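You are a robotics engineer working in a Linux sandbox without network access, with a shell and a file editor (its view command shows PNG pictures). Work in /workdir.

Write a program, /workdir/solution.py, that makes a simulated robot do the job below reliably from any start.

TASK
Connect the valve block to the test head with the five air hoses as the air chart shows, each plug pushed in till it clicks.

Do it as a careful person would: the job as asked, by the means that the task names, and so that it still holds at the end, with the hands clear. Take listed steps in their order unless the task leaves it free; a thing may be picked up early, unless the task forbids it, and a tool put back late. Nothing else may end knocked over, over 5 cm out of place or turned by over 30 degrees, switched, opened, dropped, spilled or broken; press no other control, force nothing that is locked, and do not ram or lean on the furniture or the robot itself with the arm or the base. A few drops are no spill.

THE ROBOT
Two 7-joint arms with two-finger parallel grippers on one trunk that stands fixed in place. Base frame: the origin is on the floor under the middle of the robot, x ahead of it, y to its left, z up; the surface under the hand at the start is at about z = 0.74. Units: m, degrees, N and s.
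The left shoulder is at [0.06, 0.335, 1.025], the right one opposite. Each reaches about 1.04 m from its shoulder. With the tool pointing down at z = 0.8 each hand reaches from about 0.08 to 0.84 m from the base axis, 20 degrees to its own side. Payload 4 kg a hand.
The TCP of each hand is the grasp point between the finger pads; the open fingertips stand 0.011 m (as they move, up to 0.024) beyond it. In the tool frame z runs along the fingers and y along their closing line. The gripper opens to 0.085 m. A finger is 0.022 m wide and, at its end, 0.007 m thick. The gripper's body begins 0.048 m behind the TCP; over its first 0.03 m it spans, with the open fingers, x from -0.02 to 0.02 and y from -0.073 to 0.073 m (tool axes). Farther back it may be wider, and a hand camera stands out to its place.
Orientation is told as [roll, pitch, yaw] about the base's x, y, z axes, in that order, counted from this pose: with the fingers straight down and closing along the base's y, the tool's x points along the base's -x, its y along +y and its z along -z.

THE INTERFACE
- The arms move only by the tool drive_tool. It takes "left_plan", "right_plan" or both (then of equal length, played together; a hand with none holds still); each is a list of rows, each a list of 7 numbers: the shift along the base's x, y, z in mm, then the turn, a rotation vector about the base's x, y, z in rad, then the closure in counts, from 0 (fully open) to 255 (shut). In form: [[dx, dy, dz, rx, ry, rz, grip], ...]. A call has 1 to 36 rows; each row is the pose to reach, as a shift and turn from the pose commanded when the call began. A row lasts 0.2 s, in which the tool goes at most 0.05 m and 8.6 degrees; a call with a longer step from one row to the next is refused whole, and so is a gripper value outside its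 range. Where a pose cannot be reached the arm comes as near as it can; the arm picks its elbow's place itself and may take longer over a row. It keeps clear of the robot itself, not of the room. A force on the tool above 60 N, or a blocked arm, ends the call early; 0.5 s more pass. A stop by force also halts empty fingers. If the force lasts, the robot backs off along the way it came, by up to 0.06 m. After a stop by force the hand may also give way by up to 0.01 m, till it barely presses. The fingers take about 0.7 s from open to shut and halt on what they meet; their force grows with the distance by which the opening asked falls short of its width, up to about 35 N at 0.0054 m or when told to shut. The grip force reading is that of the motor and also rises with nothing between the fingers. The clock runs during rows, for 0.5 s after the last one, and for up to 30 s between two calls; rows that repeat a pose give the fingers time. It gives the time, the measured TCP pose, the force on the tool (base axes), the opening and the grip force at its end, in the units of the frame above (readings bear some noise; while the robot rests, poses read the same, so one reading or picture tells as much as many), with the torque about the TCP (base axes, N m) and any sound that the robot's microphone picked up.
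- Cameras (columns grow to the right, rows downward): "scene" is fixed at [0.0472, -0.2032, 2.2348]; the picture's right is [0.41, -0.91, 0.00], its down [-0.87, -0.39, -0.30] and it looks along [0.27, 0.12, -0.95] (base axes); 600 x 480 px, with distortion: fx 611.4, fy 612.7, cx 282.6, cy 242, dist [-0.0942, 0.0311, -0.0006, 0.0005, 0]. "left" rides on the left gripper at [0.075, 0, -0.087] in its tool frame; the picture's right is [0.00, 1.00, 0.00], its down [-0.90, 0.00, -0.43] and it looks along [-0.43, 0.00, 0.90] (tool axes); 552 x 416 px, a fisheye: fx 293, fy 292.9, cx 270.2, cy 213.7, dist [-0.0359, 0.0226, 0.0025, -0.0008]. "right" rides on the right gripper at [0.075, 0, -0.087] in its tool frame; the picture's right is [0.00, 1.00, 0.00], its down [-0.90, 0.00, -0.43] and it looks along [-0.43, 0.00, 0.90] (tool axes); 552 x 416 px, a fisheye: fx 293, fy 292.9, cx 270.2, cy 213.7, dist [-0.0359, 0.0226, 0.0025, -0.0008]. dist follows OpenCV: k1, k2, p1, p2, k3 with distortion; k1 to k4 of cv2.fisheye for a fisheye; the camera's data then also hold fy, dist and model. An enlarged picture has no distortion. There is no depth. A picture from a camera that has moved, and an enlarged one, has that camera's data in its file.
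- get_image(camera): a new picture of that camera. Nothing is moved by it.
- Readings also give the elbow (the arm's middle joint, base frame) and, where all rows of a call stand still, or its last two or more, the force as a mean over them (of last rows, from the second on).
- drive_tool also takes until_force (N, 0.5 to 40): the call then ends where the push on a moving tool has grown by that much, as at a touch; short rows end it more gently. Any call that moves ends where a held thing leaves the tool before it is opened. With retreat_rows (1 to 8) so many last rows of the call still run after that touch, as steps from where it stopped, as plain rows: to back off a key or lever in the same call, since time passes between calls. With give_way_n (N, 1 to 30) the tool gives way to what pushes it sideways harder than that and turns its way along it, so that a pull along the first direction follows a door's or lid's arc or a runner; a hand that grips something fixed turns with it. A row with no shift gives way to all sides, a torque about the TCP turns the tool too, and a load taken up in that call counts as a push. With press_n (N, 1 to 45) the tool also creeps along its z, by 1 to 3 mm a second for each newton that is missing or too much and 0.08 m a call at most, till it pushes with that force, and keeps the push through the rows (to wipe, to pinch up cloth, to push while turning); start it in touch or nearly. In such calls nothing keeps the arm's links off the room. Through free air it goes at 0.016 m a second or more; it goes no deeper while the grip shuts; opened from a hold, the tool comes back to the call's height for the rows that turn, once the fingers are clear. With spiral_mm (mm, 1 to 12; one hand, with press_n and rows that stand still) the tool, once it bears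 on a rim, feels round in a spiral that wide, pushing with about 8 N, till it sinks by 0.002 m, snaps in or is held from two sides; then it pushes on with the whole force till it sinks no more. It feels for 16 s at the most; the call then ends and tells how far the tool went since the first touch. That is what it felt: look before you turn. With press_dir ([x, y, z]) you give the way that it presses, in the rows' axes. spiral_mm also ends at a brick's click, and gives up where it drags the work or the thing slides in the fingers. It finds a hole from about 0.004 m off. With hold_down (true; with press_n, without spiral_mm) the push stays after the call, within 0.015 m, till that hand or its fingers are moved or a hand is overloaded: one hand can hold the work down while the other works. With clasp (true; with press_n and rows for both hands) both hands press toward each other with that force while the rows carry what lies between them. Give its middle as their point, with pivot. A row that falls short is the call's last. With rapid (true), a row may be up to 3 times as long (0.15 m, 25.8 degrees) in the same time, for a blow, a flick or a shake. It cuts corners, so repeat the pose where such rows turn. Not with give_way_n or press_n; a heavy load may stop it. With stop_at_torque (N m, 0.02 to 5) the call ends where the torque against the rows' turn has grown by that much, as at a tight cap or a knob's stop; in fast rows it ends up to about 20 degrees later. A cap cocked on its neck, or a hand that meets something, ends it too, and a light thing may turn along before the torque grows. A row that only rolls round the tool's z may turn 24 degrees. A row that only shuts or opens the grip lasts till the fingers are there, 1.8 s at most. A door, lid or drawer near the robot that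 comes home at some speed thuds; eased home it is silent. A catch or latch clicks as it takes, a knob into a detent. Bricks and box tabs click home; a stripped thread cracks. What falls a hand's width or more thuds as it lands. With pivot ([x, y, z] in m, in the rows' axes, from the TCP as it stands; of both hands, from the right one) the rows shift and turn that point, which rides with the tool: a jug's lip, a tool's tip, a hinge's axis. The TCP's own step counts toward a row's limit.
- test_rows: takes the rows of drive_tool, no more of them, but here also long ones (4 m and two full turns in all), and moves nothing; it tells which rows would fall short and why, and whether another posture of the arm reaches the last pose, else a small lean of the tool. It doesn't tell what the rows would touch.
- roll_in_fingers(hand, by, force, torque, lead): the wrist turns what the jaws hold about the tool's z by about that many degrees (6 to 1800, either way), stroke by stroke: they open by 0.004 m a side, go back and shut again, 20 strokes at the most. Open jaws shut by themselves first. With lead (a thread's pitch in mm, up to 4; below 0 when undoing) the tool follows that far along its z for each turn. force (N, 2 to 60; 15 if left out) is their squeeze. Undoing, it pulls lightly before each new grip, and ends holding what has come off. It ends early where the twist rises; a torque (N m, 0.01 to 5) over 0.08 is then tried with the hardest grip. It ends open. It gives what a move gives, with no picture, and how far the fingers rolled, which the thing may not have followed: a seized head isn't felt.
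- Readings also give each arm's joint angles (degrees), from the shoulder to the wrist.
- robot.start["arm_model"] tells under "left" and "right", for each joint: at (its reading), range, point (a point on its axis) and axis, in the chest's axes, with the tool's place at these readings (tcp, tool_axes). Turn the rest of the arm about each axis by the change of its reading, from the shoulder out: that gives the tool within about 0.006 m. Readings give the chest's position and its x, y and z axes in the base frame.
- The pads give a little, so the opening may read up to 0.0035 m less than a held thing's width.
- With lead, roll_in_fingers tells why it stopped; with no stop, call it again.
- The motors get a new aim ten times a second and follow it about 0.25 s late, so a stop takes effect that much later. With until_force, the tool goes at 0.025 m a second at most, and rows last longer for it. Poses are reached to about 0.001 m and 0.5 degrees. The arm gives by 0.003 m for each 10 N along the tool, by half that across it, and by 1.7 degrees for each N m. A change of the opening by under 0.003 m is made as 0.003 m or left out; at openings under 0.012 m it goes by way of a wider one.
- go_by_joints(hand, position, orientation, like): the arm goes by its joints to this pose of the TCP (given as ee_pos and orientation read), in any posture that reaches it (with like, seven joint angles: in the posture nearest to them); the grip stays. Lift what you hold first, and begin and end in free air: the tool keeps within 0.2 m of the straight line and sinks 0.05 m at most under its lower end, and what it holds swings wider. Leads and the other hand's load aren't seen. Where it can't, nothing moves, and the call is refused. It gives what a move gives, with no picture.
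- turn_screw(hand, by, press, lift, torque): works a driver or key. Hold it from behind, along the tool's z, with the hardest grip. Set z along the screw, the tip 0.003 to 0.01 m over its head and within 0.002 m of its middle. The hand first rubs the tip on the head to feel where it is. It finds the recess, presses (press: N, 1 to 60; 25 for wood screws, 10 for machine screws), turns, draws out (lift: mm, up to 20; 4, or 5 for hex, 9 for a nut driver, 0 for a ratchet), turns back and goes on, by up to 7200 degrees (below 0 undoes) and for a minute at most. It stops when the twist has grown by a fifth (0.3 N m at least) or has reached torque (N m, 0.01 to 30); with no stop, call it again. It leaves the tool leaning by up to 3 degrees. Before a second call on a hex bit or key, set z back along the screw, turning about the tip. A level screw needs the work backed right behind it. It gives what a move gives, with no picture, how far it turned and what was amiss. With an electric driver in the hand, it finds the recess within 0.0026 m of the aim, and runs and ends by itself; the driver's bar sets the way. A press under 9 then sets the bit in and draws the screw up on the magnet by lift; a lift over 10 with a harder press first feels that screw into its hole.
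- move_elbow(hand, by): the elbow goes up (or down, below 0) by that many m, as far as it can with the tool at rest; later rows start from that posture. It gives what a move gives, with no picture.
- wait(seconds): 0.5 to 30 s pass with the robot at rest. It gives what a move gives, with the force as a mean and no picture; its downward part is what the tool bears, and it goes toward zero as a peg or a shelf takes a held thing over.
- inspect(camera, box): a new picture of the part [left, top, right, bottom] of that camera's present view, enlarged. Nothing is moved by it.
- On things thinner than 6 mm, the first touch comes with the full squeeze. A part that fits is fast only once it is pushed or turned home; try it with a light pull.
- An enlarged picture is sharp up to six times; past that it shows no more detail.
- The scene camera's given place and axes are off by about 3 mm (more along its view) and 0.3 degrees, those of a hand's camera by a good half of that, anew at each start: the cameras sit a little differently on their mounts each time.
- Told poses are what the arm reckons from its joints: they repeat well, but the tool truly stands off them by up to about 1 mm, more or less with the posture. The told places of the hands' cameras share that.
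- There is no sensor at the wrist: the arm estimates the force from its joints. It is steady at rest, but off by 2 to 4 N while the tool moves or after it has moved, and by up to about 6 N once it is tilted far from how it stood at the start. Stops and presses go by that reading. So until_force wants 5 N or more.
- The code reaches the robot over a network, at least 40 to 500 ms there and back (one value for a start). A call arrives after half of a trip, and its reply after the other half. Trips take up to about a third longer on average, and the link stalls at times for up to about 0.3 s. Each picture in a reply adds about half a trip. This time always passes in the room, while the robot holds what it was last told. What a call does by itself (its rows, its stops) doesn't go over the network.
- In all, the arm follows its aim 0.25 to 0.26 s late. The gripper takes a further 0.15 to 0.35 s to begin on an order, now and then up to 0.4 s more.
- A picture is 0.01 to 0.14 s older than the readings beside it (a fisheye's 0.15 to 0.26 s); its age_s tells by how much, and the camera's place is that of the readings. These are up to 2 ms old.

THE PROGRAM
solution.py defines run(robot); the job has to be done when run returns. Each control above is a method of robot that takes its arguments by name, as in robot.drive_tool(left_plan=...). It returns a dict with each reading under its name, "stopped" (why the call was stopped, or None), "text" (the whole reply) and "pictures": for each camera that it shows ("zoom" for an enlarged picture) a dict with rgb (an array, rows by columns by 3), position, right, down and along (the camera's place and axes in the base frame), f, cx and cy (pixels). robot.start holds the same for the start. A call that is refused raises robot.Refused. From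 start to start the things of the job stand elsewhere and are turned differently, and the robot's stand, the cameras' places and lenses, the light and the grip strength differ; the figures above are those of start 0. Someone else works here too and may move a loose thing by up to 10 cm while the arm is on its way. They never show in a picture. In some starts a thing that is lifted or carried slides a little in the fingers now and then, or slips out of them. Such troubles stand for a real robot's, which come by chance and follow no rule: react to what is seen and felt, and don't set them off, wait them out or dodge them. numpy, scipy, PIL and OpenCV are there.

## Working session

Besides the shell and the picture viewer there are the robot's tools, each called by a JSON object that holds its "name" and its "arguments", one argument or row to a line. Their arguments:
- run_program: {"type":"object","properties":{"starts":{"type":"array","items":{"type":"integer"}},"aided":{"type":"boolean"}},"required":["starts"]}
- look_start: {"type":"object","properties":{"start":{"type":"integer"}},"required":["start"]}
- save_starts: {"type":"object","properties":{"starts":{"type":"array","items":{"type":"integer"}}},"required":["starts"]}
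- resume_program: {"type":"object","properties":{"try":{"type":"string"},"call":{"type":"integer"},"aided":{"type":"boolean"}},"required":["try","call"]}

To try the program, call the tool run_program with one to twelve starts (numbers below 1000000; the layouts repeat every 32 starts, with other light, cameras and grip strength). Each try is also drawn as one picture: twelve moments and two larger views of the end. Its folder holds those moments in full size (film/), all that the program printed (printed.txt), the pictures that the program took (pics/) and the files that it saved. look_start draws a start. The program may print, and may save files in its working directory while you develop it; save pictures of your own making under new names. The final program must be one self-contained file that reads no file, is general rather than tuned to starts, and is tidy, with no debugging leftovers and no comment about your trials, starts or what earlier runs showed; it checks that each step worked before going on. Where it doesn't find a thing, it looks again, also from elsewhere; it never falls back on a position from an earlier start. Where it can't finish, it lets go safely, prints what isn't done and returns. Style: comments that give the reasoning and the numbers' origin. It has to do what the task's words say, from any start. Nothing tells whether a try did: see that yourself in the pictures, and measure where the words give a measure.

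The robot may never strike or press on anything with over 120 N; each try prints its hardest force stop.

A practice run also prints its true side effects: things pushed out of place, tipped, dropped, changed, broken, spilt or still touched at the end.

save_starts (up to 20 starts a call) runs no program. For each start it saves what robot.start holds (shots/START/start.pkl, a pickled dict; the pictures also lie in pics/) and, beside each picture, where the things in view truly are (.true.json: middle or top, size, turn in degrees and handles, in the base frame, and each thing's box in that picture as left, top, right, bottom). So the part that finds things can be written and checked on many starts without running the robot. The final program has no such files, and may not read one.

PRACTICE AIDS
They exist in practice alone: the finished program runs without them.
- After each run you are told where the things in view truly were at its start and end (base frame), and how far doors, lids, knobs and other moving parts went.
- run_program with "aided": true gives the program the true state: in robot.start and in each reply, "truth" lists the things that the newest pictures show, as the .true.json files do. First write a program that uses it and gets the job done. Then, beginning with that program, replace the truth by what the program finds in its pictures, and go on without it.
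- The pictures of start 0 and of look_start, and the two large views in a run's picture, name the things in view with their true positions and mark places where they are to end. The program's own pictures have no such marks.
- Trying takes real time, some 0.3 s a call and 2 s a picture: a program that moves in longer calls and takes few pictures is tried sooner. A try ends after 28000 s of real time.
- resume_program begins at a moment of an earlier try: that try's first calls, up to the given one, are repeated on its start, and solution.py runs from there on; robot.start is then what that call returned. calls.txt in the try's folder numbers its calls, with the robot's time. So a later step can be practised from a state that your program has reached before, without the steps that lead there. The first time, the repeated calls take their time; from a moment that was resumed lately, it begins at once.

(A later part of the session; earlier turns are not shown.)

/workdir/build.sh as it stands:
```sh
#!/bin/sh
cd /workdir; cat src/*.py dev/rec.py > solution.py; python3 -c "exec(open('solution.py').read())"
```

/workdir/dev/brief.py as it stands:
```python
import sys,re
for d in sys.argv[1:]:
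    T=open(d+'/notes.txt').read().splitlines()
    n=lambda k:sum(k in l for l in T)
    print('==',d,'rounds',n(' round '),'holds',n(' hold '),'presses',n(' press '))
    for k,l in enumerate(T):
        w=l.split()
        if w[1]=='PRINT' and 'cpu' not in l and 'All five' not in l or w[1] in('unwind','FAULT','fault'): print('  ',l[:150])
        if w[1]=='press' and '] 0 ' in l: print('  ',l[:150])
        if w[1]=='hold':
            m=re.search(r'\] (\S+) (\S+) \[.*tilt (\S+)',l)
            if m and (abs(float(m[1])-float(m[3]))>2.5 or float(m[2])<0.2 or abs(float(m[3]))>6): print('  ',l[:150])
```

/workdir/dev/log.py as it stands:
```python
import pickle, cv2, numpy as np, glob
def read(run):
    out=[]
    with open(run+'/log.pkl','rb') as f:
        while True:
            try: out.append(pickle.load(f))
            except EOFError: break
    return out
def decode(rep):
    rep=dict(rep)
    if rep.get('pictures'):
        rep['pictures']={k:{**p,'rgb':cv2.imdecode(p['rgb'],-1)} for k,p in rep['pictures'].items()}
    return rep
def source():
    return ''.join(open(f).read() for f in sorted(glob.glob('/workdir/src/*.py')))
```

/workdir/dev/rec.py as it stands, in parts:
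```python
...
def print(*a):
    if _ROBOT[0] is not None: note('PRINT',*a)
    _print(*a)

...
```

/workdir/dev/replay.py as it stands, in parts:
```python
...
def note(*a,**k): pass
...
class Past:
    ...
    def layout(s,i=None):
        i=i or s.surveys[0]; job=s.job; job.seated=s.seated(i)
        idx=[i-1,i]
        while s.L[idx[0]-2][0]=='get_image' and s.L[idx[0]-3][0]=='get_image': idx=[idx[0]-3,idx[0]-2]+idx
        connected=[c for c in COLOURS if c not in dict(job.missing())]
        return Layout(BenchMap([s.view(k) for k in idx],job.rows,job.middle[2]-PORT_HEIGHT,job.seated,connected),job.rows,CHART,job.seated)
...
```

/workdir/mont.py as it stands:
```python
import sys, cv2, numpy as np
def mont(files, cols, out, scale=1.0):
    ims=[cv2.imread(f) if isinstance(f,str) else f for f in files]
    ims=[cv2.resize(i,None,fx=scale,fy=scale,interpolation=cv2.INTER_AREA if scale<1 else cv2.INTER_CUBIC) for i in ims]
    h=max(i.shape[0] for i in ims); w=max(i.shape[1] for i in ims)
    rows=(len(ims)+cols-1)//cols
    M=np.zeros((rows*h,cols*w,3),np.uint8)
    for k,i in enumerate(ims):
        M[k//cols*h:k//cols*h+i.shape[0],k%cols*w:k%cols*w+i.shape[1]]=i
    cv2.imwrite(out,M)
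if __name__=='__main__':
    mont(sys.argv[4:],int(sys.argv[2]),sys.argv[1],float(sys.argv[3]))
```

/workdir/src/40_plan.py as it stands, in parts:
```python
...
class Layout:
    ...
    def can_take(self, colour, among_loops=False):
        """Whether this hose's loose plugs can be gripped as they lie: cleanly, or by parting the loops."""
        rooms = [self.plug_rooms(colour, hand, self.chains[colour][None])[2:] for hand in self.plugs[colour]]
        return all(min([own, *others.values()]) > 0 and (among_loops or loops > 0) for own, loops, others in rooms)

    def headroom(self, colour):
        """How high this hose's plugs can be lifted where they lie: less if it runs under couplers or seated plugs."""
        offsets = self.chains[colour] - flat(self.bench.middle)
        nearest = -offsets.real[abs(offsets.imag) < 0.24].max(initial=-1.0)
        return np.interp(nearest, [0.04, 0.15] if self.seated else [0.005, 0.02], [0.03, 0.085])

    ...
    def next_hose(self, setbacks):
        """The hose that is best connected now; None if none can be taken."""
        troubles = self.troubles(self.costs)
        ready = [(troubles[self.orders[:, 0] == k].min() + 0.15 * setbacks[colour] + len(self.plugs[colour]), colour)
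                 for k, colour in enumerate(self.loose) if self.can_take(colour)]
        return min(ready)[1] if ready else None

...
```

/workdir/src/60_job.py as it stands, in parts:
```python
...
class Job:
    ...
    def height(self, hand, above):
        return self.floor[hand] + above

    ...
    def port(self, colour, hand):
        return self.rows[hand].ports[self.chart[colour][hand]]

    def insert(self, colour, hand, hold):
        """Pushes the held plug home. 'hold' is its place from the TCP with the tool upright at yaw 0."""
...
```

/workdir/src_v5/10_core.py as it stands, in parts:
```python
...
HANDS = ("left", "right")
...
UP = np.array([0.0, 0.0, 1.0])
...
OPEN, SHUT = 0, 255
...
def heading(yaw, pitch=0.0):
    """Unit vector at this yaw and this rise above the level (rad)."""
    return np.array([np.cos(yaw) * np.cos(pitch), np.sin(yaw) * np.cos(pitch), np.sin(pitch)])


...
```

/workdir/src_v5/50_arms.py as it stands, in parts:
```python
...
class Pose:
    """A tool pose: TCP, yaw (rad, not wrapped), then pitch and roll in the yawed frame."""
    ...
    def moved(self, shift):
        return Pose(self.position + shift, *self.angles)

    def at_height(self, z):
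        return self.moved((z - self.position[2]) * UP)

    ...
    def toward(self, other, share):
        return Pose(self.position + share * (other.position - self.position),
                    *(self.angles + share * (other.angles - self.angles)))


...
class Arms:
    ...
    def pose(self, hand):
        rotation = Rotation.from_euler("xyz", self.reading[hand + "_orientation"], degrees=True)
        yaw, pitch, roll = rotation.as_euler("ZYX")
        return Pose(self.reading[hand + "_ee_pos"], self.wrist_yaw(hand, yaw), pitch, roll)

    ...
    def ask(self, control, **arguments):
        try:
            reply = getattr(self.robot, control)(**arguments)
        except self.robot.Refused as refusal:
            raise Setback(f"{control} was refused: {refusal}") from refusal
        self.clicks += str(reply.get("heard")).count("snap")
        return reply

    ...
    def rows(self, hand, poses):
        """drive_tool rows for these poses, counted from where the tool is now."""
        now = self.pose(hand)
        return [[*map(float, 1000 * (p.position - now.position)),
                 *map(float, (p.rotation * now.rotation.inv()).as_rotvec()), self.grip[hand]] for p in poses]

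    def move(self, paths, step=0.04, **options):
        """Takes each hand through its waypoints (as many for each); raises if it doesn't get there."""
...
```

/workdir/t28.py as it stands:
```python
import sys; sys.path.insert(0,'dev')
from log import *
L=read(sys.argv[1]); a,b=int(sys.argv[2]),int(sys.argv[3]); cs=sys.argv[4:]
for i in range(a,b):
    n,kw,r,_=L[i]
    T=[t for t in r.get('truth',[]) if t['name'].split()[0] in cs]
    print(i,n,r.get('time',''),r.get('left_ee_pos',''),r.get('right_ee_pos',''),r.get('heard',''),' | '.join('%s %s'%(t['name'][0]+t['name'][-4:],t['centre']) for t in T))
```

{"name": "run_program", "arguments": {
  "starts": [44,45,46,47,48,49,50,51,32],
  "aided": true
}}

```text
start 44: the program ran to its end; ended at 327 s after 159 calls; force stops 0; side effects: none; picture: runs/032_start44/film.png
truly, at the start (base frame, m): blue air hose middle [0.262, -0.111, 0.745]; blue hose plug middle [0.314, 0.167, 0.749], turned 162.0 degrees; blue hose plug middle [0.255, -0.395, 0.748], turned 1.0 degrees; red air hose middle [0.292, -0.032, 0.744]; red hose plug middle [0.282, 0.253, 0.748], turned -180.0 degrees; red hose plug middle [0.294, -0.317, 0.748], turned -1.0 degrees; green air hose middle [0.44, -0.118, 0.744]; green hose plug middle [0.47, 0.165, 0.748], turned 174.0 degrees; green hose plug middle [0.41, -0.402, 0.748], turned -6.0 degrees; yellow air hose middle [0.36, 0.022, 0.744]; yellow hose plug middle [0.328, 0.306, 0.748], turned -174.0 degrees; yellow hose plug middle [0.392, -0.261, 0.748], turned 6.0 degrees; white air hose middle [0.507, 0.026, 0.744]; white hose plug middle [0.555, 0.307, 0.748], turned 170.0 degrees; white hose plug middle [0.459, -0.255, 0.748], turned -10.0 degrees;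 air chart middle [0.726, 0.314, 0.873], turned -88.0 degrees
truly, at the end (base frame, m): blue air hose middle [0.378, -0.012, 0.767]; blue hose plug middle [0.52, 0.08, 0.792], turned 90.0 degrees; blue hose plug middle [0.52, -0.108, 0.792], turned 90.0 degrees; red air hose middle [0.388, 0.005, 0.773]; red hose plug middle [0.52, 0.152, 0.792], turned 90.0 degrees; red hose plug middle [0.52, -0.144, 0.792], turned 90.0 degrees; green air hose middle [0.379, -0.086, 0.766]; green hose plug middle [0.52, 0.008, 0.792], turned 90.0 degrees; green hose plug middle [0.52, -0.18, 0.792], turned 90.0 degrees; yellow air hose middle [0.397, -0.05, 0.765]; yellow hose plug middle [0.52, 0.116, 0.792], turned 90.0 degrees; yellow hose plug middle [0.52, -0.216, 0.792], turned 90.0 degrees; white air hose middle [0.39, -0.102, 0.765]; white hose plug middle [0.52, 0.044, 0.792], turned 90.0 degrees; white hose plug middle [0.52, -0.252, 0.792], turned 90.0 degrees; air chart middle [0.726, 0.314, 0.873], turned -88.0 degrees
All five hoses are connected as the chart shows.
cpu 24.6

start 45: the program ran to its end; ended at 420 s after 210 calls; force stops 0; side effects: none; picture: runs/032_start45/film.png
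truly, at the start (base frame, m): blue air hose middle [0.264, 0.011, 0.744]; blue hose plug middle [0.279, 0.296, 0.748], turned 177.0 degrees; blue hose plug middle [0.248, -0.273, 0.748], turned -3.0 degrees; red air hose middle [0.313, -0.086, 0.744]; red hose plug middle [0.312, 0.199, 0.748], turned 180.0 degrees; red hose plug middle [0.313, -0.371, 0.748], turned 0.0 degrees; green air hose middle [0.432, -0.151, 0.746]; green hose plug middle [0.326, 0.104, 0.75], turned -140.0 degrees; green hose plug middle [0.452, -0.431, 0.748], turned -2.0 degrees; yellow air hose middle [0.477, 0.047, 0.744]; yellow hose plug middle [0.475, 0.332, 0.748], turned -176.0 degrees; yellow hose plug middle [0.47, -0.238, 0.748], turned 0.0 degrees; white air hose middle [0.403, 0.028, 0.744]; white hose plug middle [0.387, 0.312, 0.748], turned -177.0 degrees; white hose plug middle [0.419, -0.257, 0.748], turned 3.0 degrees; air chart middle [0.726, 0.296, 0.873], turned -84.0 degrees
truly, at the end (base frame, m): blue air hose middle [0.38, -0.029, 0.766]; blue hose plug middle [0.52, 0.08, 0.792], turned 90.0 degrees; blue hose plug middle [0.52, -0.108, 0.792], turned 90.0 degrees; red air hose middle [0.39, -0.007, 0.773]; red hose plug middle [0.52, 0.152, 0.792], turned -90.0 degrees; red hose plug middle [0.52, -0.144, 0.792], turned -90.0 degrees; green air hose middle [0.392, -0.11, 0.769]; green hose plug middle [0.52, 0.008, 0.792], turned 89.0 degrees; green hose plug middle [0.52, -0.18, 0.792], turned 91.0 degrees; yellow air hose middle [0.398, -0.036, 0.769]; yellow hose plug middle [0.52, 0.116, 0.792], turned 90.0 degrees; yellow hose plug middle [0.52, -0.216, 0.792], turned 90.0 degrees; white air hose middle [0.39, -0.106, 0.765]; white hose plug middle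 [0.52, 0.044, 0.792], turned 90.0 degrees; white hose plug middle [0.52, -0.252, 0.792], turned 89.0 degrees; air chart middle [0.726, 0.296, 0.873], turned -84.0 degrees
Trying again: stopped in row 2 (left hand): the force on the tool changed by as much as was asked; the commanded pose now lies on the row's line, as far along as the tool got
Trying again: the left fingers shut on 6.8 mm
Trying again: stopped in row 2 (right hand): the held thing left the tool; the commanded pose is now the measured one
All five hoses are connected as the chart shows.
cpu 34.3

start 46: the program ran to its end; ended at 363 s after 161 calls; force stops 0; side effects: none; picture: runs/032_start46/film.png
truly, at the start (base frame, m): blue air hose middle [0.435, 0.091, 0.746]; blue hose plug middle [0.477, 0.372, 0.748], turned 173.0 degrees; blue hose plug middle [0.353, -0.179, 0.748], turned -24.0 degrees; red air hose middle [0.389, 0.01, 0.744]; red hose plug middle [0.378, 0.293, 0.748], turned 176.0 degrees; red hose plug middle [0.418, -0.272, 0.748], turned 1.0 degrees; green air hose middle [0.535, 0.096, 0.744]; green hose plug middle [0.601, 0.374, 0.748], turned 167.0 degrees; green hose plug middle [0.469, -0.181, 0.748], turned -13.0 degrees; yellow air hose middle [0.606, -0.069, 0.744]; yellow hose plug middle [0.607, 0.216, 0.748], turned 179.0 degrees; yellow hose plug middle [0.606, -0.354, 0.748], turned 0.0 degrees; white air hose middle [0.576, 0.007, 0.744]; white hose plug middle [0.601, 0.291, 0.748], turned 174.0 degrees; white hose plug middle [0.55, -0.277, 0.748], turned -5.0 degrees
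truly, at the end (base frame, m): blue air hose middle [0.478, 0.038, 0.767]; blue hose plug middle [0.62, 0.13, 0.792], turned 90.0 degrees; blue hose plug middle [0.62, -0.058, 0.792], turned 90.0 degrees; red air hose middle [0.488, 0.055, 0.773]; red hose plug middle [0.62, 0.202, 0.792], turned 90.0 degrees; red hose plug middle [0.62, -0.094, 0.792], turned 90.0 degrees; green air hose middle [0.481, -0.02, 0.765]; green hose plug middle [0.62, 0.058, 0.792], turned 89.0 degrees; green hose plug middle [0.62, -0.13, 0.792], turned 90.0 degrees; yellow air hose middle [0.499, -0.012, 0.765]; yellow hose plug middle [0.62, 0.166, 0.792], turned 90.0 degrees; yellow hose plug middle [0.62, -0.166, 0.792], turned 90.0 degrees; white air hose middle [0.491, -0.042, 0.769]; white hose plug middle [0.62, 0.094, 0.792], turned 90.0 degrees; white hose plug middle [0.62, -0.202, 0.792], turned 90.0 degrees; air chart middle [0.85, 0.231, 0.873], turned -97.0 degrees
All five hoses are connected as the chart shows.
cpu 22.2

start 47: the program ran to its end; ended at 559 s after 240 calls; force stops 0; side effects: none; picture: runs/032_start47/film.png
truly, at the start (base frame, m): blue air hose middle [0.327, 0.012, 0.746]; blue hose plug middle [0.361, 0.294, 0.748], turned 173.0 degrees; blue hose plug middle [0.264, -0.264, 0.748], turned -22.0 degrees; red air hose middle [0.305, -0.068, 0.744]; red hose plug middle [0.31, 0.216, 0.748], turned 176.0 degrees; red hose plug middle [0.313, -0.352, 0.748], turned -3.0 degrees; green air hose middle [0.472, 0.067, 0.744]; green hose plug middle [0.447, 0.35, 0.748], turned -177.0 degrees; green hose plug middle [0.476, -0.217, 0.748], turned -7.0 degrees; yellow air hose middle [0.456, -0.076, 0.746]; yellow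 hose plug middle [0.525, 0.2, 0.748], turned 168.0 degrees; yellow hose plug middle [0.388, -0.353, 0.748], turned -11.0 degrees; white air hose middle [0.499, -0.056, 0.745]; white hose plug middle [0.442, 0.222, 0.748], turned 17.0 degrees; white hose plug middle [0.548, -0.336, 0.749], turned -167.0 degrees; air chart middle [0.688, 0.335, 0.873], turned -72.0 degrees
truly, at the end (base frame, m): blue air hose middle [0.381, -0.037, 0.766]; blue hose plug middle [0.52, 0.08, 0.792], turned 90.0 degrees; blue hose plug middle [0.52, -0.108, 0.792], turned 90.0 degrees; red air hose middle [0.398, -0.026, 0.774]; red hose plug middle [0.52, 0.152, 0.792], turned 91.0 degrees; red hose plug middle [0.52, -0.144, 0.792], turned 90.0 degrees; green air hose middle [0.395, -0.054, 0.767]; green hose plug middle [0.52, 0.009, 0.792], turned 88.0 degrees; green hose plug middle [0.52, -0.18, 0.792], turned 90.0 degrees; yellow air hose middle [0.398, -0.055, 0.766]; yellow hose plug middle [0.52, 0.116, 0.792], turned 91.0 degrees; yellow hose plug middle [0.52, -0.216, 0.792], turned 90.0 degrees; white air hose middle [0.398, -0.085, 0.766]; white hose plug middle [0.52, 0.044, 0.792], turned 89.0 degrees; white hose plug middle [0.52, -0.252, 0.792], turned 91.0 degrees; air chart middle [0.688, 0.335, 0.873], turned -72.0 degrees
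Trying again: the left fingers shut on 0.0 mm
All five hoses are connected as the chart shows.
cpu 61.5

start 48: the program ran to its end; ended at 508 s after 230 calls; force stops 0; side effects: none; picture: runs/032_start48/film.png
truly, at the start (base frame, m): blue air hose middle [0.363, -0.121, 0.744]; blue hose plug middle [0.348, 0.163, 0.748], turned -177.0 degrees; blue hose plug middle [0.378, -0.406, 0.748], turned 3.0 degrees; red air hose middle [0.384, -0.056, 0.744]; red hose plug middle [0.358, 0.227, 0.748], turned -175.0 degrees; red hose plug middle [0.41, -0.34, 0.748], turned 5.0 degrees; green air hose middle [0.506, -0.229, 0.748]; green hose plug middle [0.438, 0.046, 0.748], turned -162.0 degrees; green hose plug middle [0.586, -0.501, 0.748], turned 19.0 degrees; yellow air hose middle [0.478, -0.087, 0.745]; yellow hose plug middle [0.463, 0.195, 0.748], turned 175.0 degrees; yellow hose plug middle [0.523, -0.366, 0.748], turned 7.0 degrees; white air hose middle [0.503, -0.16, 0.746]; white hose plug middle [0.553, 0.119, 0.748], turned 178.0 degrees; white hose plug middle [0.443, -0.439, 0.748], turned -9.0 degrees
truly, at the end (base frame, m): blue air hose middle [0.478, -0.112, 0.768]; blue hose plug middle [0.62, -0.02, 0.792], turned 90.0 degrees; blue hose plug middle [0.62, -0.208, 0.792], turned 90.0 degrees; red air hose middle [0.49, -0.095, 0.766]; red hose plug middle [0.62, 0.052, 0.792], turned 90.0 degrees; red hose plug middle [0.62, -0.244, 0.792], turned 90.0 degrees; green air hose middle [0.49, -0.222, 0.766]; green hose plug middle [0.62, -0.092, 0.792], turned 91.0 degrees; green hose plug middle [0.62, -0.28, 0.792], turned 90.0 degrees; yellow air hose middle [0.505, -0.17, 0.768]; yellow hose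 plug middle [0.62, 0.016, 0.792], turned 90.0 degrees; yellow hose plug middle [0.62, -0.316, 0.792], turned 91.0 degrees; white air hose middle [0.5, -0.203, 0.765]; white hose plug middle [0.62, -0.056, 0.792], turned 90.0 degrees; white hose plug middle [0.62, -0.352, 0.792], turned 90.0 degrees; air chart middle [0.853, 0.188, 0.873], turned -85.0 degrees
Trying again: stopped in row 5 (right hand): the force on the tool changed by as much as was asked; the commanded pose now lies on the row's line, as far along as the tool got
All five hoses are connected as the chart shows.
cpu 70.3

start 49: the program ran to its end; ended at 417 s after 197 calls; force stops 0; side effects: none; picture: runs/032_start49/film.png
truly, at the start (base frame, m): blue air hose middle [0.417, -0.196, 0.749]; blue hose plug middle [0.627, -0.033, 0.748], turned 110.0 degrees; blue hose plug middle [0.342, -0.445, 0.748], turned 8.0 degrees; red air hose middle [0.269, -0.041, 0.744]; red hose plug middle [0.29, 0.243, 0.748], turned 175.0 degrees; red hose plug middle [0.254, -0.326, 0.748], turned -4.0 degrees; green air hose middle [0.33, 0.033, 0.744]; green hose plug middle [0.315, 0.318, 0.748], turned -178.0 degrees; green hose plug middle [0.364, -0.249, 0.748], turned 12.0 degrees; yellow air hose middle [0.418, 0.037, 0.744]; yellow hose plug middle [0.367, 0.317, 0.748], turned -170.0 degrees; yellow hose plug middle [0.468, -0.244, 0.748], turned 10.0 degrees; white air hose middle [0.483, -0.103, 0.744]; white hose plug middle [0.471, 0.182, 0.748], turned -178.0 degrees; white hose plug middle [0.495, -0.388, 0.748], turned 2.0 degrees
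truly, at the end (base frame, m): blue air hose middle [0.384, -0.044, 0.766]; blue hose plug middle [0.52, 0.08, 0.792], turned 90.0 degrees; blue hose plug middle [0.52, -0.108, 0.792], turned 91.0 degrees; red air hose middle [0.388, 0.005, 0.773]; red hose plug middle [0.52, 0.152, 0.792], turned 90.0 degrees; red hose plug middle [0.52, -0.144, 0.792], turned 90.0 degrees; green air hose middle [0.378, -0.088, 0.769]; green hose plug middle [0.52, 0.008, 0.792], turned 90.0 degrees; green hose plug middle [0.52, -0.18, 0.792], turned 90.0 degrees; yellow air hose middle [0.396, -0.051, 0.766]; yellow hose plug middle [0.52, 0.116, 0.792], turned 90.0 degrees; yellow hose plug middle [0.52, -0.216, 0.792], turned 90.0 degrees; white air hose middle [0.392, -0.09, 0.766]; white hose plug middle [0.52, 0.044, 0.792], turned 90.0 degrees; white hose plug middle [0.52, -0.252, 0.792], turned 90.0 degrees
All five hoses are connected as the chart shows.
cpu 47.4

start 50: the program ran to its end; ended at 397 s after 161 calls; force stops 0; side effects: none; picture: runs/032_start50/film.png
truly, at the start (base frame, m): blue air hose middle [0.328, -0.066, 0.744]; blue hose plug middle [0.32, 0.219, 0.748], turned -179.0 degrees; blue hose plug middle [0.336, -0.351, 0.748], turned 2.0 degrees; red air hose middle [0.372, -0.24, 0.744]; red hose plug middle [0.336, 0.042, 0.748], turned -174.0 degrees; red hose plug middle [0.4, -0.524, 0.748], turned 5.0 degrees; green air hose middle [0.359, -0.165, 0.746]; green hose plug middle [0.346, 0.119, 0.748], turned -172.0 degrees; green hose plug middle [0.348, -0.449, 0.748], turned 1.0 degrees; yellow air hose middle [0.45, -0.253, 0.747]; yellow hose plug middle [0.354, 0.015, 0.752], turned -159.0 degrees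; yellow hose plug middle [0.516, -0.529, 0.749], turned 12.0 degrees; white air hose middle [0.415, -0.11, 0.744]; white hose plug middle [0.4, 0.174, 0.748], turned -177.0 degrees; white hose plug middle [0.43, -0.395, 0.748], turned 3.0 degrees; air chart middle [0.758, 0.087, 0.873], turned -95.0 degrees
truly, at the end (base frame, m): blue air hose middle [0.378, -0.111, 0.769]; blue hose plug middle [0.52, -0.02, 0.792], turned 90.0 degrees; blue hose plug middle [0.52, -0.208, 0.792], turned 90.0 degrees; red air hose middle [0.389, -0.096, 0.769]; red hose plug middle [0.52, 0.052, 0.792], turned 90.0 degrees; red hose plug middle [0.52, -0.244, 0.792], turned 90.0 degrees; green air hose middle [0.379, -0.182, 0.768]; green hose plug middle [0.52, -0.092, 0.792], turned 90.0 degrees; green hose plug middle [0.52, -0.28, 0.792], turned 90.0 degrees; yellow air hose middle [0.396, -0.15, 0.766]; yellow hose plug middle [0.52, 0.016, 0.792], turned 90.0 degrees; yellow hose plug middle [0.52, -0.316, 0.792], turned 90.0 degrees; white air hose middle [0.391, -0.201, 0.766]; white hose plug middle [0.52, -0.056, 0.792], turned 90.0 degrees; white hose plug middle [0.52, -0.352, 0.792], turned 90.0 degrees; air chart middle [0.758, 0.087, 0.873], turned -95.0 degrees
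All five hoses are connected as the chart shows.
cpu 22.8

start 51: the program ran to its end; ended at 537 s after 252 calls; force stops 0; side effects: none; picture: runs/032_start51/film.png
truly, at the start (base frame, m): blue air hose middle [0.336, 0.061, 0.744]; blue hose plug middle [0.387, 0.341, 0.748], turned 170.0 degrees; blue hose plug middle [0.286, -0.22, 0.748], turned -10.0 degrees; red air hose middle [0.461, -0.146, 0.746]; red hose plug middle [0.518, 0.129, 0.748], turned 180.0 degrees; red hose plug middle [0.373, -0.415, 0.748], turned -12.0 degrees; green air hose middle [0.496, -0.074, 0.747]; green hose plug middle [0.486, 0.211, 0.748], turned -174.0 degrees; green hose plug middle [0.5, -0.359, 0.748], turned 0.0 degrees; yellow air hose middle [0.399, -0.121, 0.745]; yellow hose plug middle [0.384, 0.163, 0.748], turned -175.0 degrees; yellow hose plug middle [0.418, -0.405, 0.748], turned 6.0 degrees; white air hose middle [0.463, -0.06, 0.744]; white hose plug middle [0.425, 0.221, 0.748], turned -179.0 degrees; white hose plug middle [0.534, -0.335, 0.748], turned 14.0 degrees; air chart middle [0.726, 0.262, 0.873], turned -73.0 degrees
truly, at the end (base frame, m): blue air hose middle [0.38, -0.035, 0.769]; blue hose plug middle [0.52, 0.08, 0.792], turned 90.0 degrees; blue hose plug middle [0.52, -0.108, 0.792], turned 90.0 degrees; red air hose middle [0.4, -0.027, 0.771]; red hose plug middle [0.52, 0.152, 0.792], turned 90.0 degrees; red hose plug middle [0.52, -0.144, 0.792], turned 90.0 degrees; green air hose middle [0.394, -0.074, 0.768]; green hose plug middle [0.52, 0.009, 0.792], turned 88.0 degrees; green hose plug middle [0.52, -0.18, 0.792], turned 91.0 degrees; yellow air hose middle [0.398, -0.062, 0.766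]; yellow hose plug middle [0.52, 0.116, 0.792], turned 90.0 degrees; yellow hose plug middle [0.52, -0.216, 0.792], turned 90.0 degrees; white air hose middle [0.406, -0.076, 0.766]; white hose plug middle [0.52, 0.044, 0.792], turned 89.0 degrees; white hose plug middle [0.52, -0.252, 0.792], turned 90.0 degrees; air chart middle [0.726, 0.262, 0.873], turned -73.0 degrees
Trying again: the right fingers shut on 0.0 mm
All five hoses are connected as the chart shows.
cpu 63.7

start 32: the program ran to its end; ended at 529 s after 243 calls; force stops 0; side effects: none; picture: runs/032_start32/film.png
truly, at the start (base frame, m): blue air hose middle [0.312, -0.117, 0.744]; blue hose plug middle [0.282, 0.167, 0.748], turned -174.0 degrees; blue hose plug middle [0.343, -0.4, 0.748], turned 6.0 degrees; red air hose middle [0.388, 0.078, 0.744]; red hose plug middle [0.441, 0.358, 0.748], turned 169.0 degrees; red hose plug middle [0.334, -0.202, 0.749], turned -11.0 degrees; green air hose middle [0.332, -0.01, 0.744]; green hose plug middle [0.313, 0.274, 0.748], turned -176.0 degrees; green hose plug middle [0.351, -0.294, 0.748], turned 4.0 degrees; yellow air hose middle [0.487, 0.019, 0.744]; yellow hose plug middle [0.484, 0.303, 0.748], turned -173.0 degrees; yellow hose plug middle [0.483, -0.265, 0.748], turned 1.0 degrees; white air hose middle [0.479, -0.084, 0.746]; white hose plug middle [0.431, 0.197, 0.749], turned 15.0 degrees; white hose plug middle [0.503, -0.367, 0.749], turned 178.0 degrees; air chart middle [0.78, 0.261, 0.873], turned -86.0 degrees
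truly, at the end (base frame, m): blue air hose middle [0.378, -0.011, 0.771]; blue hose plug middle [0.52, 0.08, 0.792], turned 89.0 degrees; blue hose plug middle [0.52, -0.108, 0.792], turned 90.0 degrees; red air hose middle [0.389, 0.004, 0.772]; red hose plug middle [0.52, 0.152, 0.792], turned -90.0 degrees; red hose plug middle [0.52, -0.144, 0.792], turned -90.0 degrees; green air hose middle [0.379, -0.083, 0.767]; green hose plug middle [0.52, 0.008, 0.792], turned 90.0 degrees; green hose plug middle [0.52, -0.18, 0.792], turned 90.0 degrees; yellow air hose middle [0.397, -0.057, 0.767]; yellow hose plug middle [0.52, 0.116, 0.792], turned 91.0 degrees; yellow hose plug middle [0.52, -0.216, 0.792], turned 90.0 degrees; white air hose middle [0.395, -0.094, 0.765]; white hose plug middle [0.52, 0.044, 0.792], turned 90.0 degrees; white hose plug middle [0.52, -0.252, 0.792], turned 89.0 degrees
All five hoses are connected as the chart shows.
cpu 67.7
```

```bash
cd /workdir && python dev/brief.py runs/032*; for r in 47 48 51 32; do echo == $r; grep -E " round | PRINT" runs/032_start$r/notes.txt | cut -c1-150; done
```

```text
== runs/032_start32 rounds 13 holds 10 presses 10
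== runs/032_start44 rounds 6 holds 10 presses 10
== runs/032_start45 rounds 9 holds 10 presses 10
   [23] PRINT Trying again: stopped in row 2 (left hand): the force on the tool changed by as much as was asked; the commanded pose now lies on the row's
   [100] PRINT Trying again: the left fingers shut on 6.8 mm
   [165] PRINT Trying again: stopped in row 2 (right hand): the held thing left the tool; the commanded pose is now the measured one
== runs/032_start46 rounds 6 holds 10 presses 10
== runs/032_start47 rounds 12 holds 10 presses 10
   [43] unwind left [-77.9, 26.2, -107.6, 110.3, 25.4, 79.3, 143.4]
   [57] unwind left [141.6, -17.5, 102.0, 101.8, 17.9, 75.0, 136.4]
   [130] unwind right [-169.5, -3.6, -173.7, 104.1, -0.3, 72.7, 175.9]
   [164] PRINT Trying again: the left fingers shut on 0.0 mm
   [202] unwind right [-169.3, -3.4, -173.6, 104.2, -0.3, 72.4, 175.8]
== runs/032_start48 rounds 12 holds 10 presses 10
   [80] PRINT Trying again: stopped in row 5 (right hand): the force on the tool changed by as much as was asked; the commanded pose now lies on the row'
== runs/032_start49 rounds 8 holds 10 presses 10
   [21] unwind left [-75.4, 29.4, -109.1, 110.3, 28.0, 81.2, 139.4]
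   [35] unwind left [142.2, -17.8, 102.6, 101.4, 17.9, 75.5, 136.1]
== runs/032_start50 rounds 6 holds 10 presses 10
   [0] unwind right [27.7, 19.2, 57.1, 85.1, -16.0, 84.4, -150.6]
== runs/032_start51 rounds 14 holds 10 presses 10
   [130] PRINT Trying again: the right fingers shut on 0.0 mm
   [157] unwind right [-170.0, -3.1, -174.5, 104.6, -0.2, 72.2, 175.3]
== 47
[17] round blue [] 4.13 shift green left g0.98 at [0.447 0.34 ] yaw 90 by [ 0.031 -0.116] turn 0 o24 lift 25 cost 0.00
[28] round blue [] 2.27 shift yellow left g0.88 at [ 0.469 -0.02 ] yaw 74 by [-0.04   0.155] turn 32 o17 lift 25 cost 0.13
[48] round blue [] 5.7 shift green right g1.98 at [ 0.468 -0.172] yaw 278 by [-0.026 -0.198] turn -40 o24 lift 25 cost 0.10
[62] round blue [] 2.82 shift white left g0.92 at [ 0.511 -0.059] yaw 100 by [-0.018  0.009] turn -4 o17 lift 25 cost 0.00
[73] round blue [] 2.01 shift yellow left g0.88 at [0.513 0.301] yaw 73 by [-0.025  0.031] turn 8 o17 lift 25 cost 0.10
[84] round yellow [] 2.02 shift white left g0.02 at [0.444 0.199] yaw 105 by [0.019 0.005] turn 4 o24 lift 25 cost 0.12
[108] round blue [] 1 shift white left g0.19 at [0.444 0.199] yaw 105 by [0.039 0.01 ] turn 0 o24 lift 25 cost 0.10
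[135] round red [] 1 shift white left g0.19 at [0.444 0.199] yaw 105 by [0.039 0.01 ] turn 0 o24 lift 25 cost 0.10
[159] round None [] 2.02 shift white left g0.19 at [0.444 0.199] yaw 105 by [0.039 0.01 ] turn 8 o24 lift 25 cost 0.10
[164] PRINT Trying again: the left fingers shut on 0.0 mm
[169] round None [] 2.02 shift green right g0.23 at [ 0.453 -0.305] yaw -101 by [-0.152  0.159] turn 44 o17 lift 25 cost 0.20
[180] round green [] 1 shift white left g-0.19 at [0.468 0.169] yaw 112 by [-0.02   0.004] turn -4 o17 lift 25 cost 0.33
[207] round white [] 0 None
[240] PRINT All five hoses are connected as the chart shows.
[240] PRINT cpu 61.5
== 48
[17] round red [] 1.21 shift green right g0.65 at [ 0.506 -0.248] yaw -82 by [0.03  0.074] turn 16 o17 lift 25 cost 0.00
[28] round red [] 1.22 shift yellow right g0.52 at [ 0.567 -0.277] yaw 285 by [-0.016 -0.058] turn -12 o24 lift 25 cost 0.22
[39] round red [] 1.2 shift green right g0.33 at [ 0.569 -0.389] yaw -82 by [-0.029 -0.027] turn -8 o17 lift 25 cost 0.10
[50] round white [] 1.21 shift yellow right g0.48 at [ 0.546 -0.266] yaw -90 by [-0.04  -0.069] turn -16 o17 lift 25 cost 0.10
[61] round white [] 1.2 shift yellow left g0.56 at [0.471 0.052] yaw 105 by [-0.058 -0.016] turn -12 o17 lift 25 cost 0.20
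[72] round white [] 1.2 shift yellow left g0.49 at [0.425 0.004] yaw 106 by [0.019 0.006] turn 4 o17 lift 25 cost 0.30
[80] PRINT Trying again: stopped in row 5 (right hand): the force on the tool changed by as much as was asked; the commanded pose now lies on the row'
[86] round white [] 1.2 shift yellow left g0.43 at [0.428 0.004] yaw 105 by [0.019 0.005] turn 4 o17 lift 25 cost 0.30
[110] round red [] 0.903 shift yellow right g0.21 at [ 0.498 -0.41 ] yaw 270 by [ 0.066 -0.046] turn -16 o24 lift 25 cost 0.56
[121] round yellow [] 0.541 shift green right g-0.15 at [ 0.503 -0.503] yaw -73 by [-0.017  0.058] turn 12 o17 lift 25 cost 0.20
[145] round green ['green'] 1.8 None
[173] round red [] 0 None
[197] round blue [] 0 None
[230] PRINT All five hoses are connected as the chart shows.
[230] PRINT cpu 70.3
== 51
[19] round yellow [] 2.89 shift white right g0.67 at [ 0.462 -0.104] yaw -74 by [ 0.005 -0.019] turn 0 o17 lift 25 cost 0.00
[30] round yellow [] 3.67 shift green right g1.03 at [ 0.503 -0.347] yaw 262 by [-0.015  0.014] turn -4 o24 lift 25 cost 0.22
[42] round yellow [] 1.75 shift red right g0.39 at [ 0.371 -0.402] yaw 255 by [0.07  0.121] turn -28 o24 lift 25 cost 0.00
[53] round blue [] 2.01 shift yellow left g0.89 at [0.405 0.049] yaw 102 by [-0.004 -0.06 ] turn -12 o17 lift 25 cost 0.00
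[64] round yellow [] 1.84 shift red left g0.64 at [0.545 0.249] yaw 262 by [-0.059  0.008] turn -12 o24 lift 25 cost 0.10
[77] round yellow [] 0.841 shift white left g-0.03 at [0.431 0.07 ] yaw 96 by [0.02  0.002] turn 4 o17 lift 25 cost 0.10
[101] round red [] 0.809 shift white left g-0.15 at [0.437 0.034] yaw 96 by [0.02  0.002] turn -4 o17 lift 25 cost 0.10
[125] round blue [] 0.8 shift white right g0.29 at [ 0.528 -0.35 ] yaw 285 by [-0.169  0.062] turn 36 o24 lift 25 cost 0.40
[130] PRINT Trying again: the right fingers shut on 0.0 mm
[135] round blue [] 0.991 shift white left g0.24 at [ 0.44 -0.05] yaw 105 by [ 0.038 -0.013] turn 0 o17 lift 25 cost 0.20
[162] round None [] 0.8 shift green left g0.05 at [0.489 0.21 ] yaw 98 by [-0.015 -0.014] turn 4 o24 lift 25 cost 0.10
[173] round None [] 0.991 shift white left g-0.03 at [0.425 0.058] yaw 106 by [ 0.019 -0.006] turn 4 o17 lift 25 cost 0.20
[184] round None [] 0.8 shift white right g-0.00 at [ 0.539 -0.356] yaw 292 by [-0.095  0.073] turn 0 o24 lift 25 cost 0.76
[195] round white [] 0.243 None
[219] round green ['green'] 2.15 None
[252] PRINT All five hoses are connected as the chart shows.
[252] PRINT cpu 63.7
== 32
[17] round white [] 3.1 shift yellow left g1.46 at [0.485 0.294] yaw 98 by [-0.01  -0.079] turn 16 o24 lift 25 cost 0.00
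[28] round yellow [] 3.4 shift red right g0.64 at [ 0.344 -0.155] yaw -102 by [-0.055 -0.024] turn -12 o17 lift 25 cost 0.13
[39] round yellow [] 3.61 shift green left g0.99 at [0.315 0.19 ] yaw 100 by [0.014 0.014] turn 4 o17 lift 25 cost 0.00
[50] round yellow [] 2.6 shift white left g0.62 at [ 0.494 -0.062] yaw 96 by [-0.058  0.081] turn -20 o17 lift 25 cost 0.90
[61] round green [] 1.17 shift white left g0.79 at [0.452 0.067] yaw 64 by [-0.031 -0.157] turn 32 o17 lift 25 cost 0.10
[75] round green [] 1.6 shift yellow left g0.89 at [0.435 0.159] yaw 98 by [-0.053  0.028] turn 12 o24 lift 25 cost 0.41
[86] round white [] 0.441 shift blue right g0.34 at [ 0.323 -0.242] yaw -78 by [0.02  0.004] turn 4 o17 lift 25 cost 0.00
[110] round yellow [] 0.954 shift blue right g0.31 at [ 0.327 -0.275] yaw -82 by [ 0.018 -0.009] turn -4 o17 lift 25 cost 0.00
[121] round yellow [] 0.00247 None
[149] round green [] 0.022 None
[173] round blue [] 0.422 shift red left g0.29 at [0.47  0.303] yaw 68 by [-0.023 -0.055] turn 0 o24 lift 25 cost 0.10
[184] round red [] 0 None
[210] round blue [] 0 None
[243] PRINT All five hoses are connected as the chart shows.
[243] PRINT cpu 67.7
```

```bash
cd /workdir && python mont.py view/m.png 3 0.75 runs/032_start47/map_*.png; python mont.py view/a.png 3 0.75 runs/032_start51/map_*.png
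```

```text
(no output)
```

View /workdir/view/m.png

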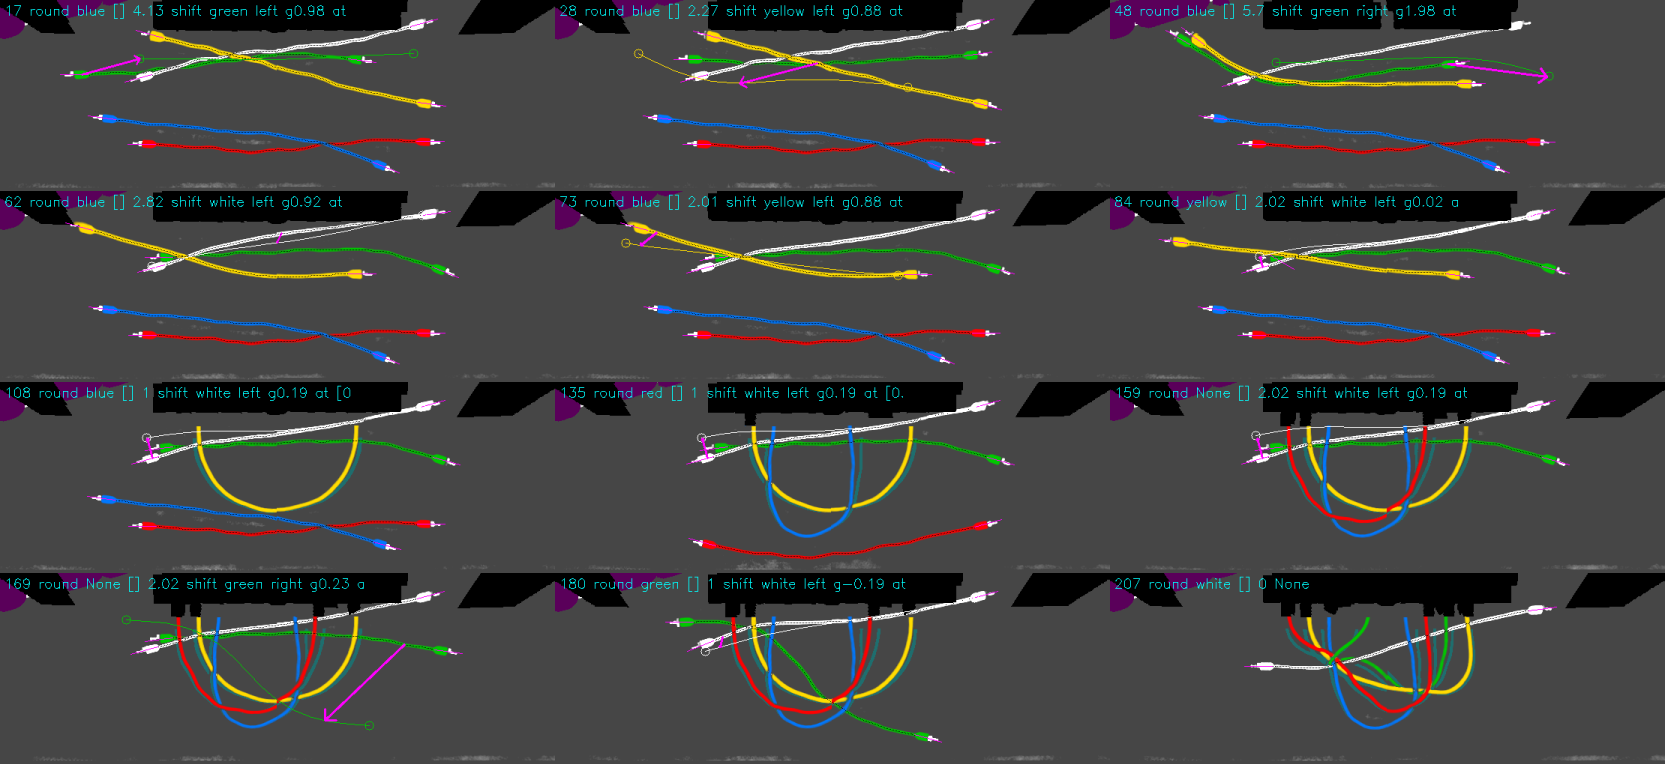

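View /workdir/view/a.png

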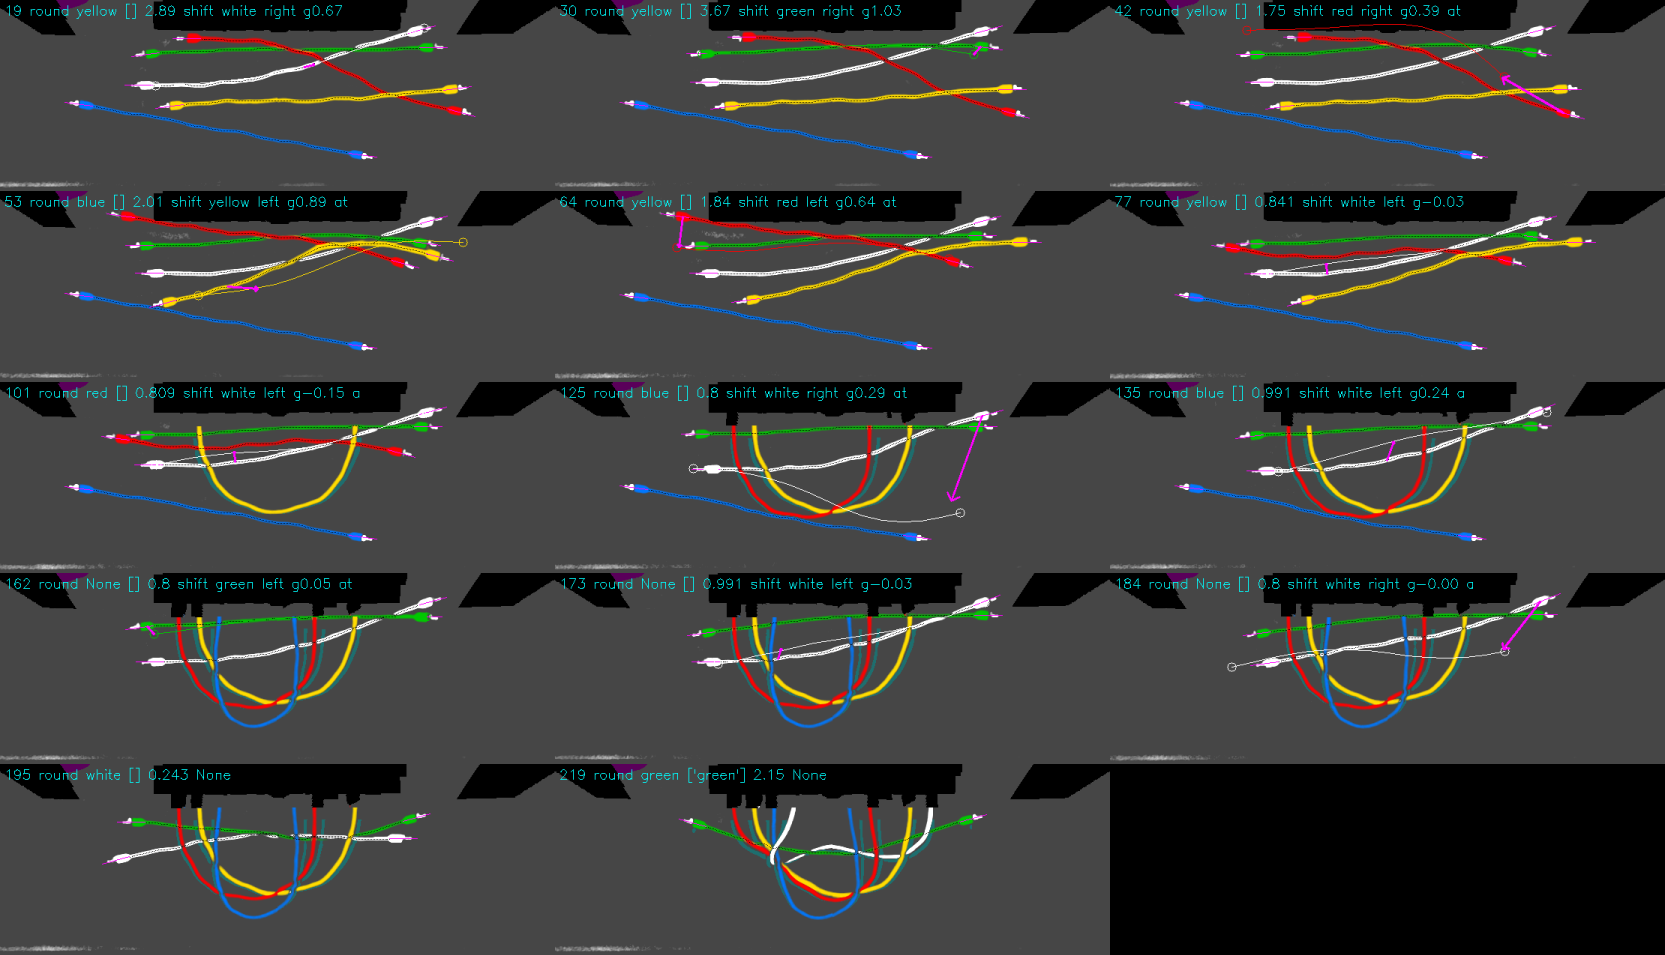

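```bash
cd /workdir && python t28.py runs/032_start47 113 135 red | cut -c1-230 | awk '{k=$0; sub(/^.*rhose/,"",k); if(k!=p) print; p=k}'; cat > t30.py <<'EOF'
exec(open('dev/replay.py').read())
for a in sys.argv[1:]:
    d,i=a.split(':'); P=Past('runs/'+d); Y=P.layout(int(i))
    print(a,Y.loose,[k for k,v in Y.under.items() if v],{c:Y.headroom(c) for c in Y.loose}); print(Y.costs); print({c:Y.can_take(c) for c in Y.loose},Y.next_hose(Counter()))
EOF
python t30.py 032_start47:108; python - <<'EOF'
import sys; sys.path.insert(0,'/workdir/dev')
from log import *
L=read('/workdir/runs/032_start47')
ims=[cv2.imdecode(L[i][2]['pictures']['right']['rgb'],-1)[...,::-1] for i in (108,135)]
cv2.imwrite('/workdir/view/m.png',cv2.resize(np.hstack([im[:260] for im in ims]),None,fx=1.5,fy=1.5))
EOF
```

```text
113 drive_tool 272.3 [0.362, 0.2859, 0.765] [0.2751, -0.2555, 0.7901]  rhose [0.305, -0.068, 0.744] | rplug [0.31, 0.216, 0.748] | rplug [0.313, -0.352, 0.748]
116 drive_tool 289.3 [0.4544, 0.0806, 0.8494] [0.4546, -0.1088, 0.8487]  rhose [0.266, -0.076, 0.744] | rplug [0.275, 0.205, 0.748] | rplug [0.312, -0.356, 0.748]
117 drive_tool 290.8 [0.4814, 0.0806, 0.8331] [0.4546, -0.1087, 0.8489]  rhose [0.267, -0.076, 0.744] | rplug [0.275, 0.206, 0.748] | rplug [0.312, -0.356, 0.748]
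032_start47:108 ['red', 'blue', 'white', 'green'] [('red', 'blue'), ('green', 'white')] {'red': np.float64(0.085), 'blue': np.float64(0.085), 'white': np.float64(0.03), 'green': np.float64(0.0355)}
[[0.    0.406 0.058 0.62 ]
 [0.    0.    0.051 0.043]
 [0.    0.    1.    0.   ]
 [0.    0.    1.208 0.   ]]
{'red': True, 'blue': True, 'white': False, 'green': False} blue
```

View /workdir/view/m.png

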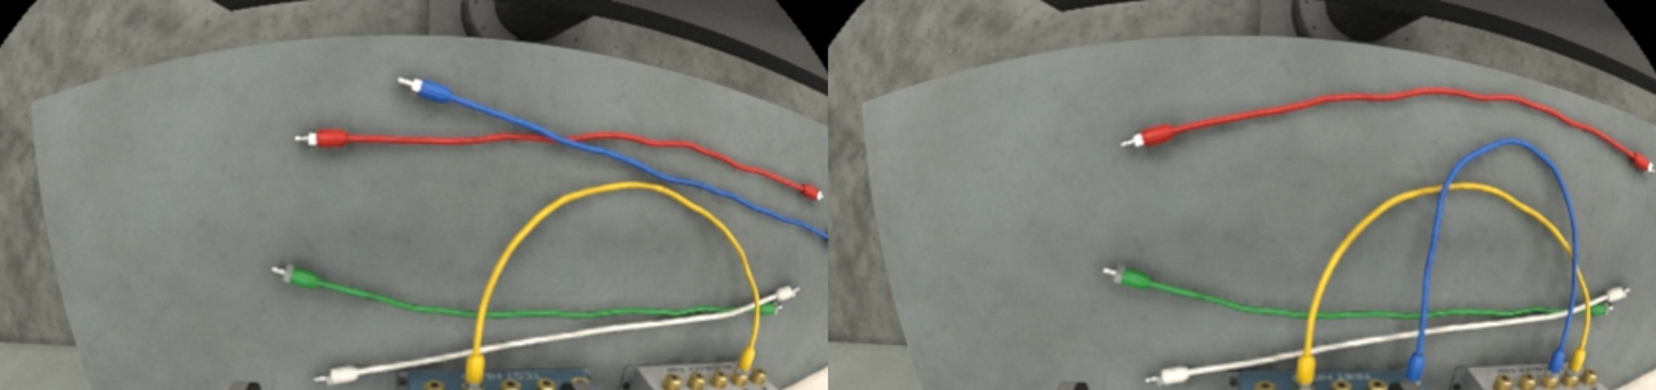

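```bash
cd /workdir && cat > dev/exp_carry.py <<'EOF'

def carry_paths(self,starts,ports):
    paths={}
    for hand,start in starts.items():
        row=self.rows[hand]
        ready = Pose(ports[hand] - 0.075 * row.inward, row.yaw).at_height(self.height(hand, self.CARRY))
        if hand == "right": ready.position[1] = min(ready.position[1], ports["left"][1] - 0.185)
        lifted = start.moved(0.085 * UP - 0.006 * heading(start.angles[0]))
        paths[hand]=[start,lifted]+[Pose(lifted.toward(ready, way).position, *lifted.toward(ready, turn).angles) for way,turn in SCHEDULE]+[ready]
    return paths
SCHEDULE=((0.04,0.3),(0.2,0.6),(0.5,0.9))
def do(self):
    a=self.arms; a.grip={h:SHUT for h in HANDS}
    starts={h:a.pose(h) for h in HANDS}; ports={h:self.port(COL,h) for h in HANDS}
    P=carry_paths(self,starts,ports)
    for k in range(len(P['left'])-1):
        for s in (0.5,1):
            a.move({h:[P[h][k].toward(P[h][k+1],s)] for h in HANDS},step=0.02)
            r=a.ask('get_image',camera='right')
            T={t['name']:t for t in r['truth']}
            note(k,s,a.pose('left').position.round(3).tolist(),a.reading['left_force'],a.reading['right_force'],[(n[:3],T[n]['centre']) for n in ('red air hose','blue air hose') if n in T])
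Job.do=do
COL='blue'
EOF
python dev/resume.py 032_start47:115 dev/exp_carry.py
```

```text
{'032_start47:115': [('left', 1), ('right', 3)]}
```

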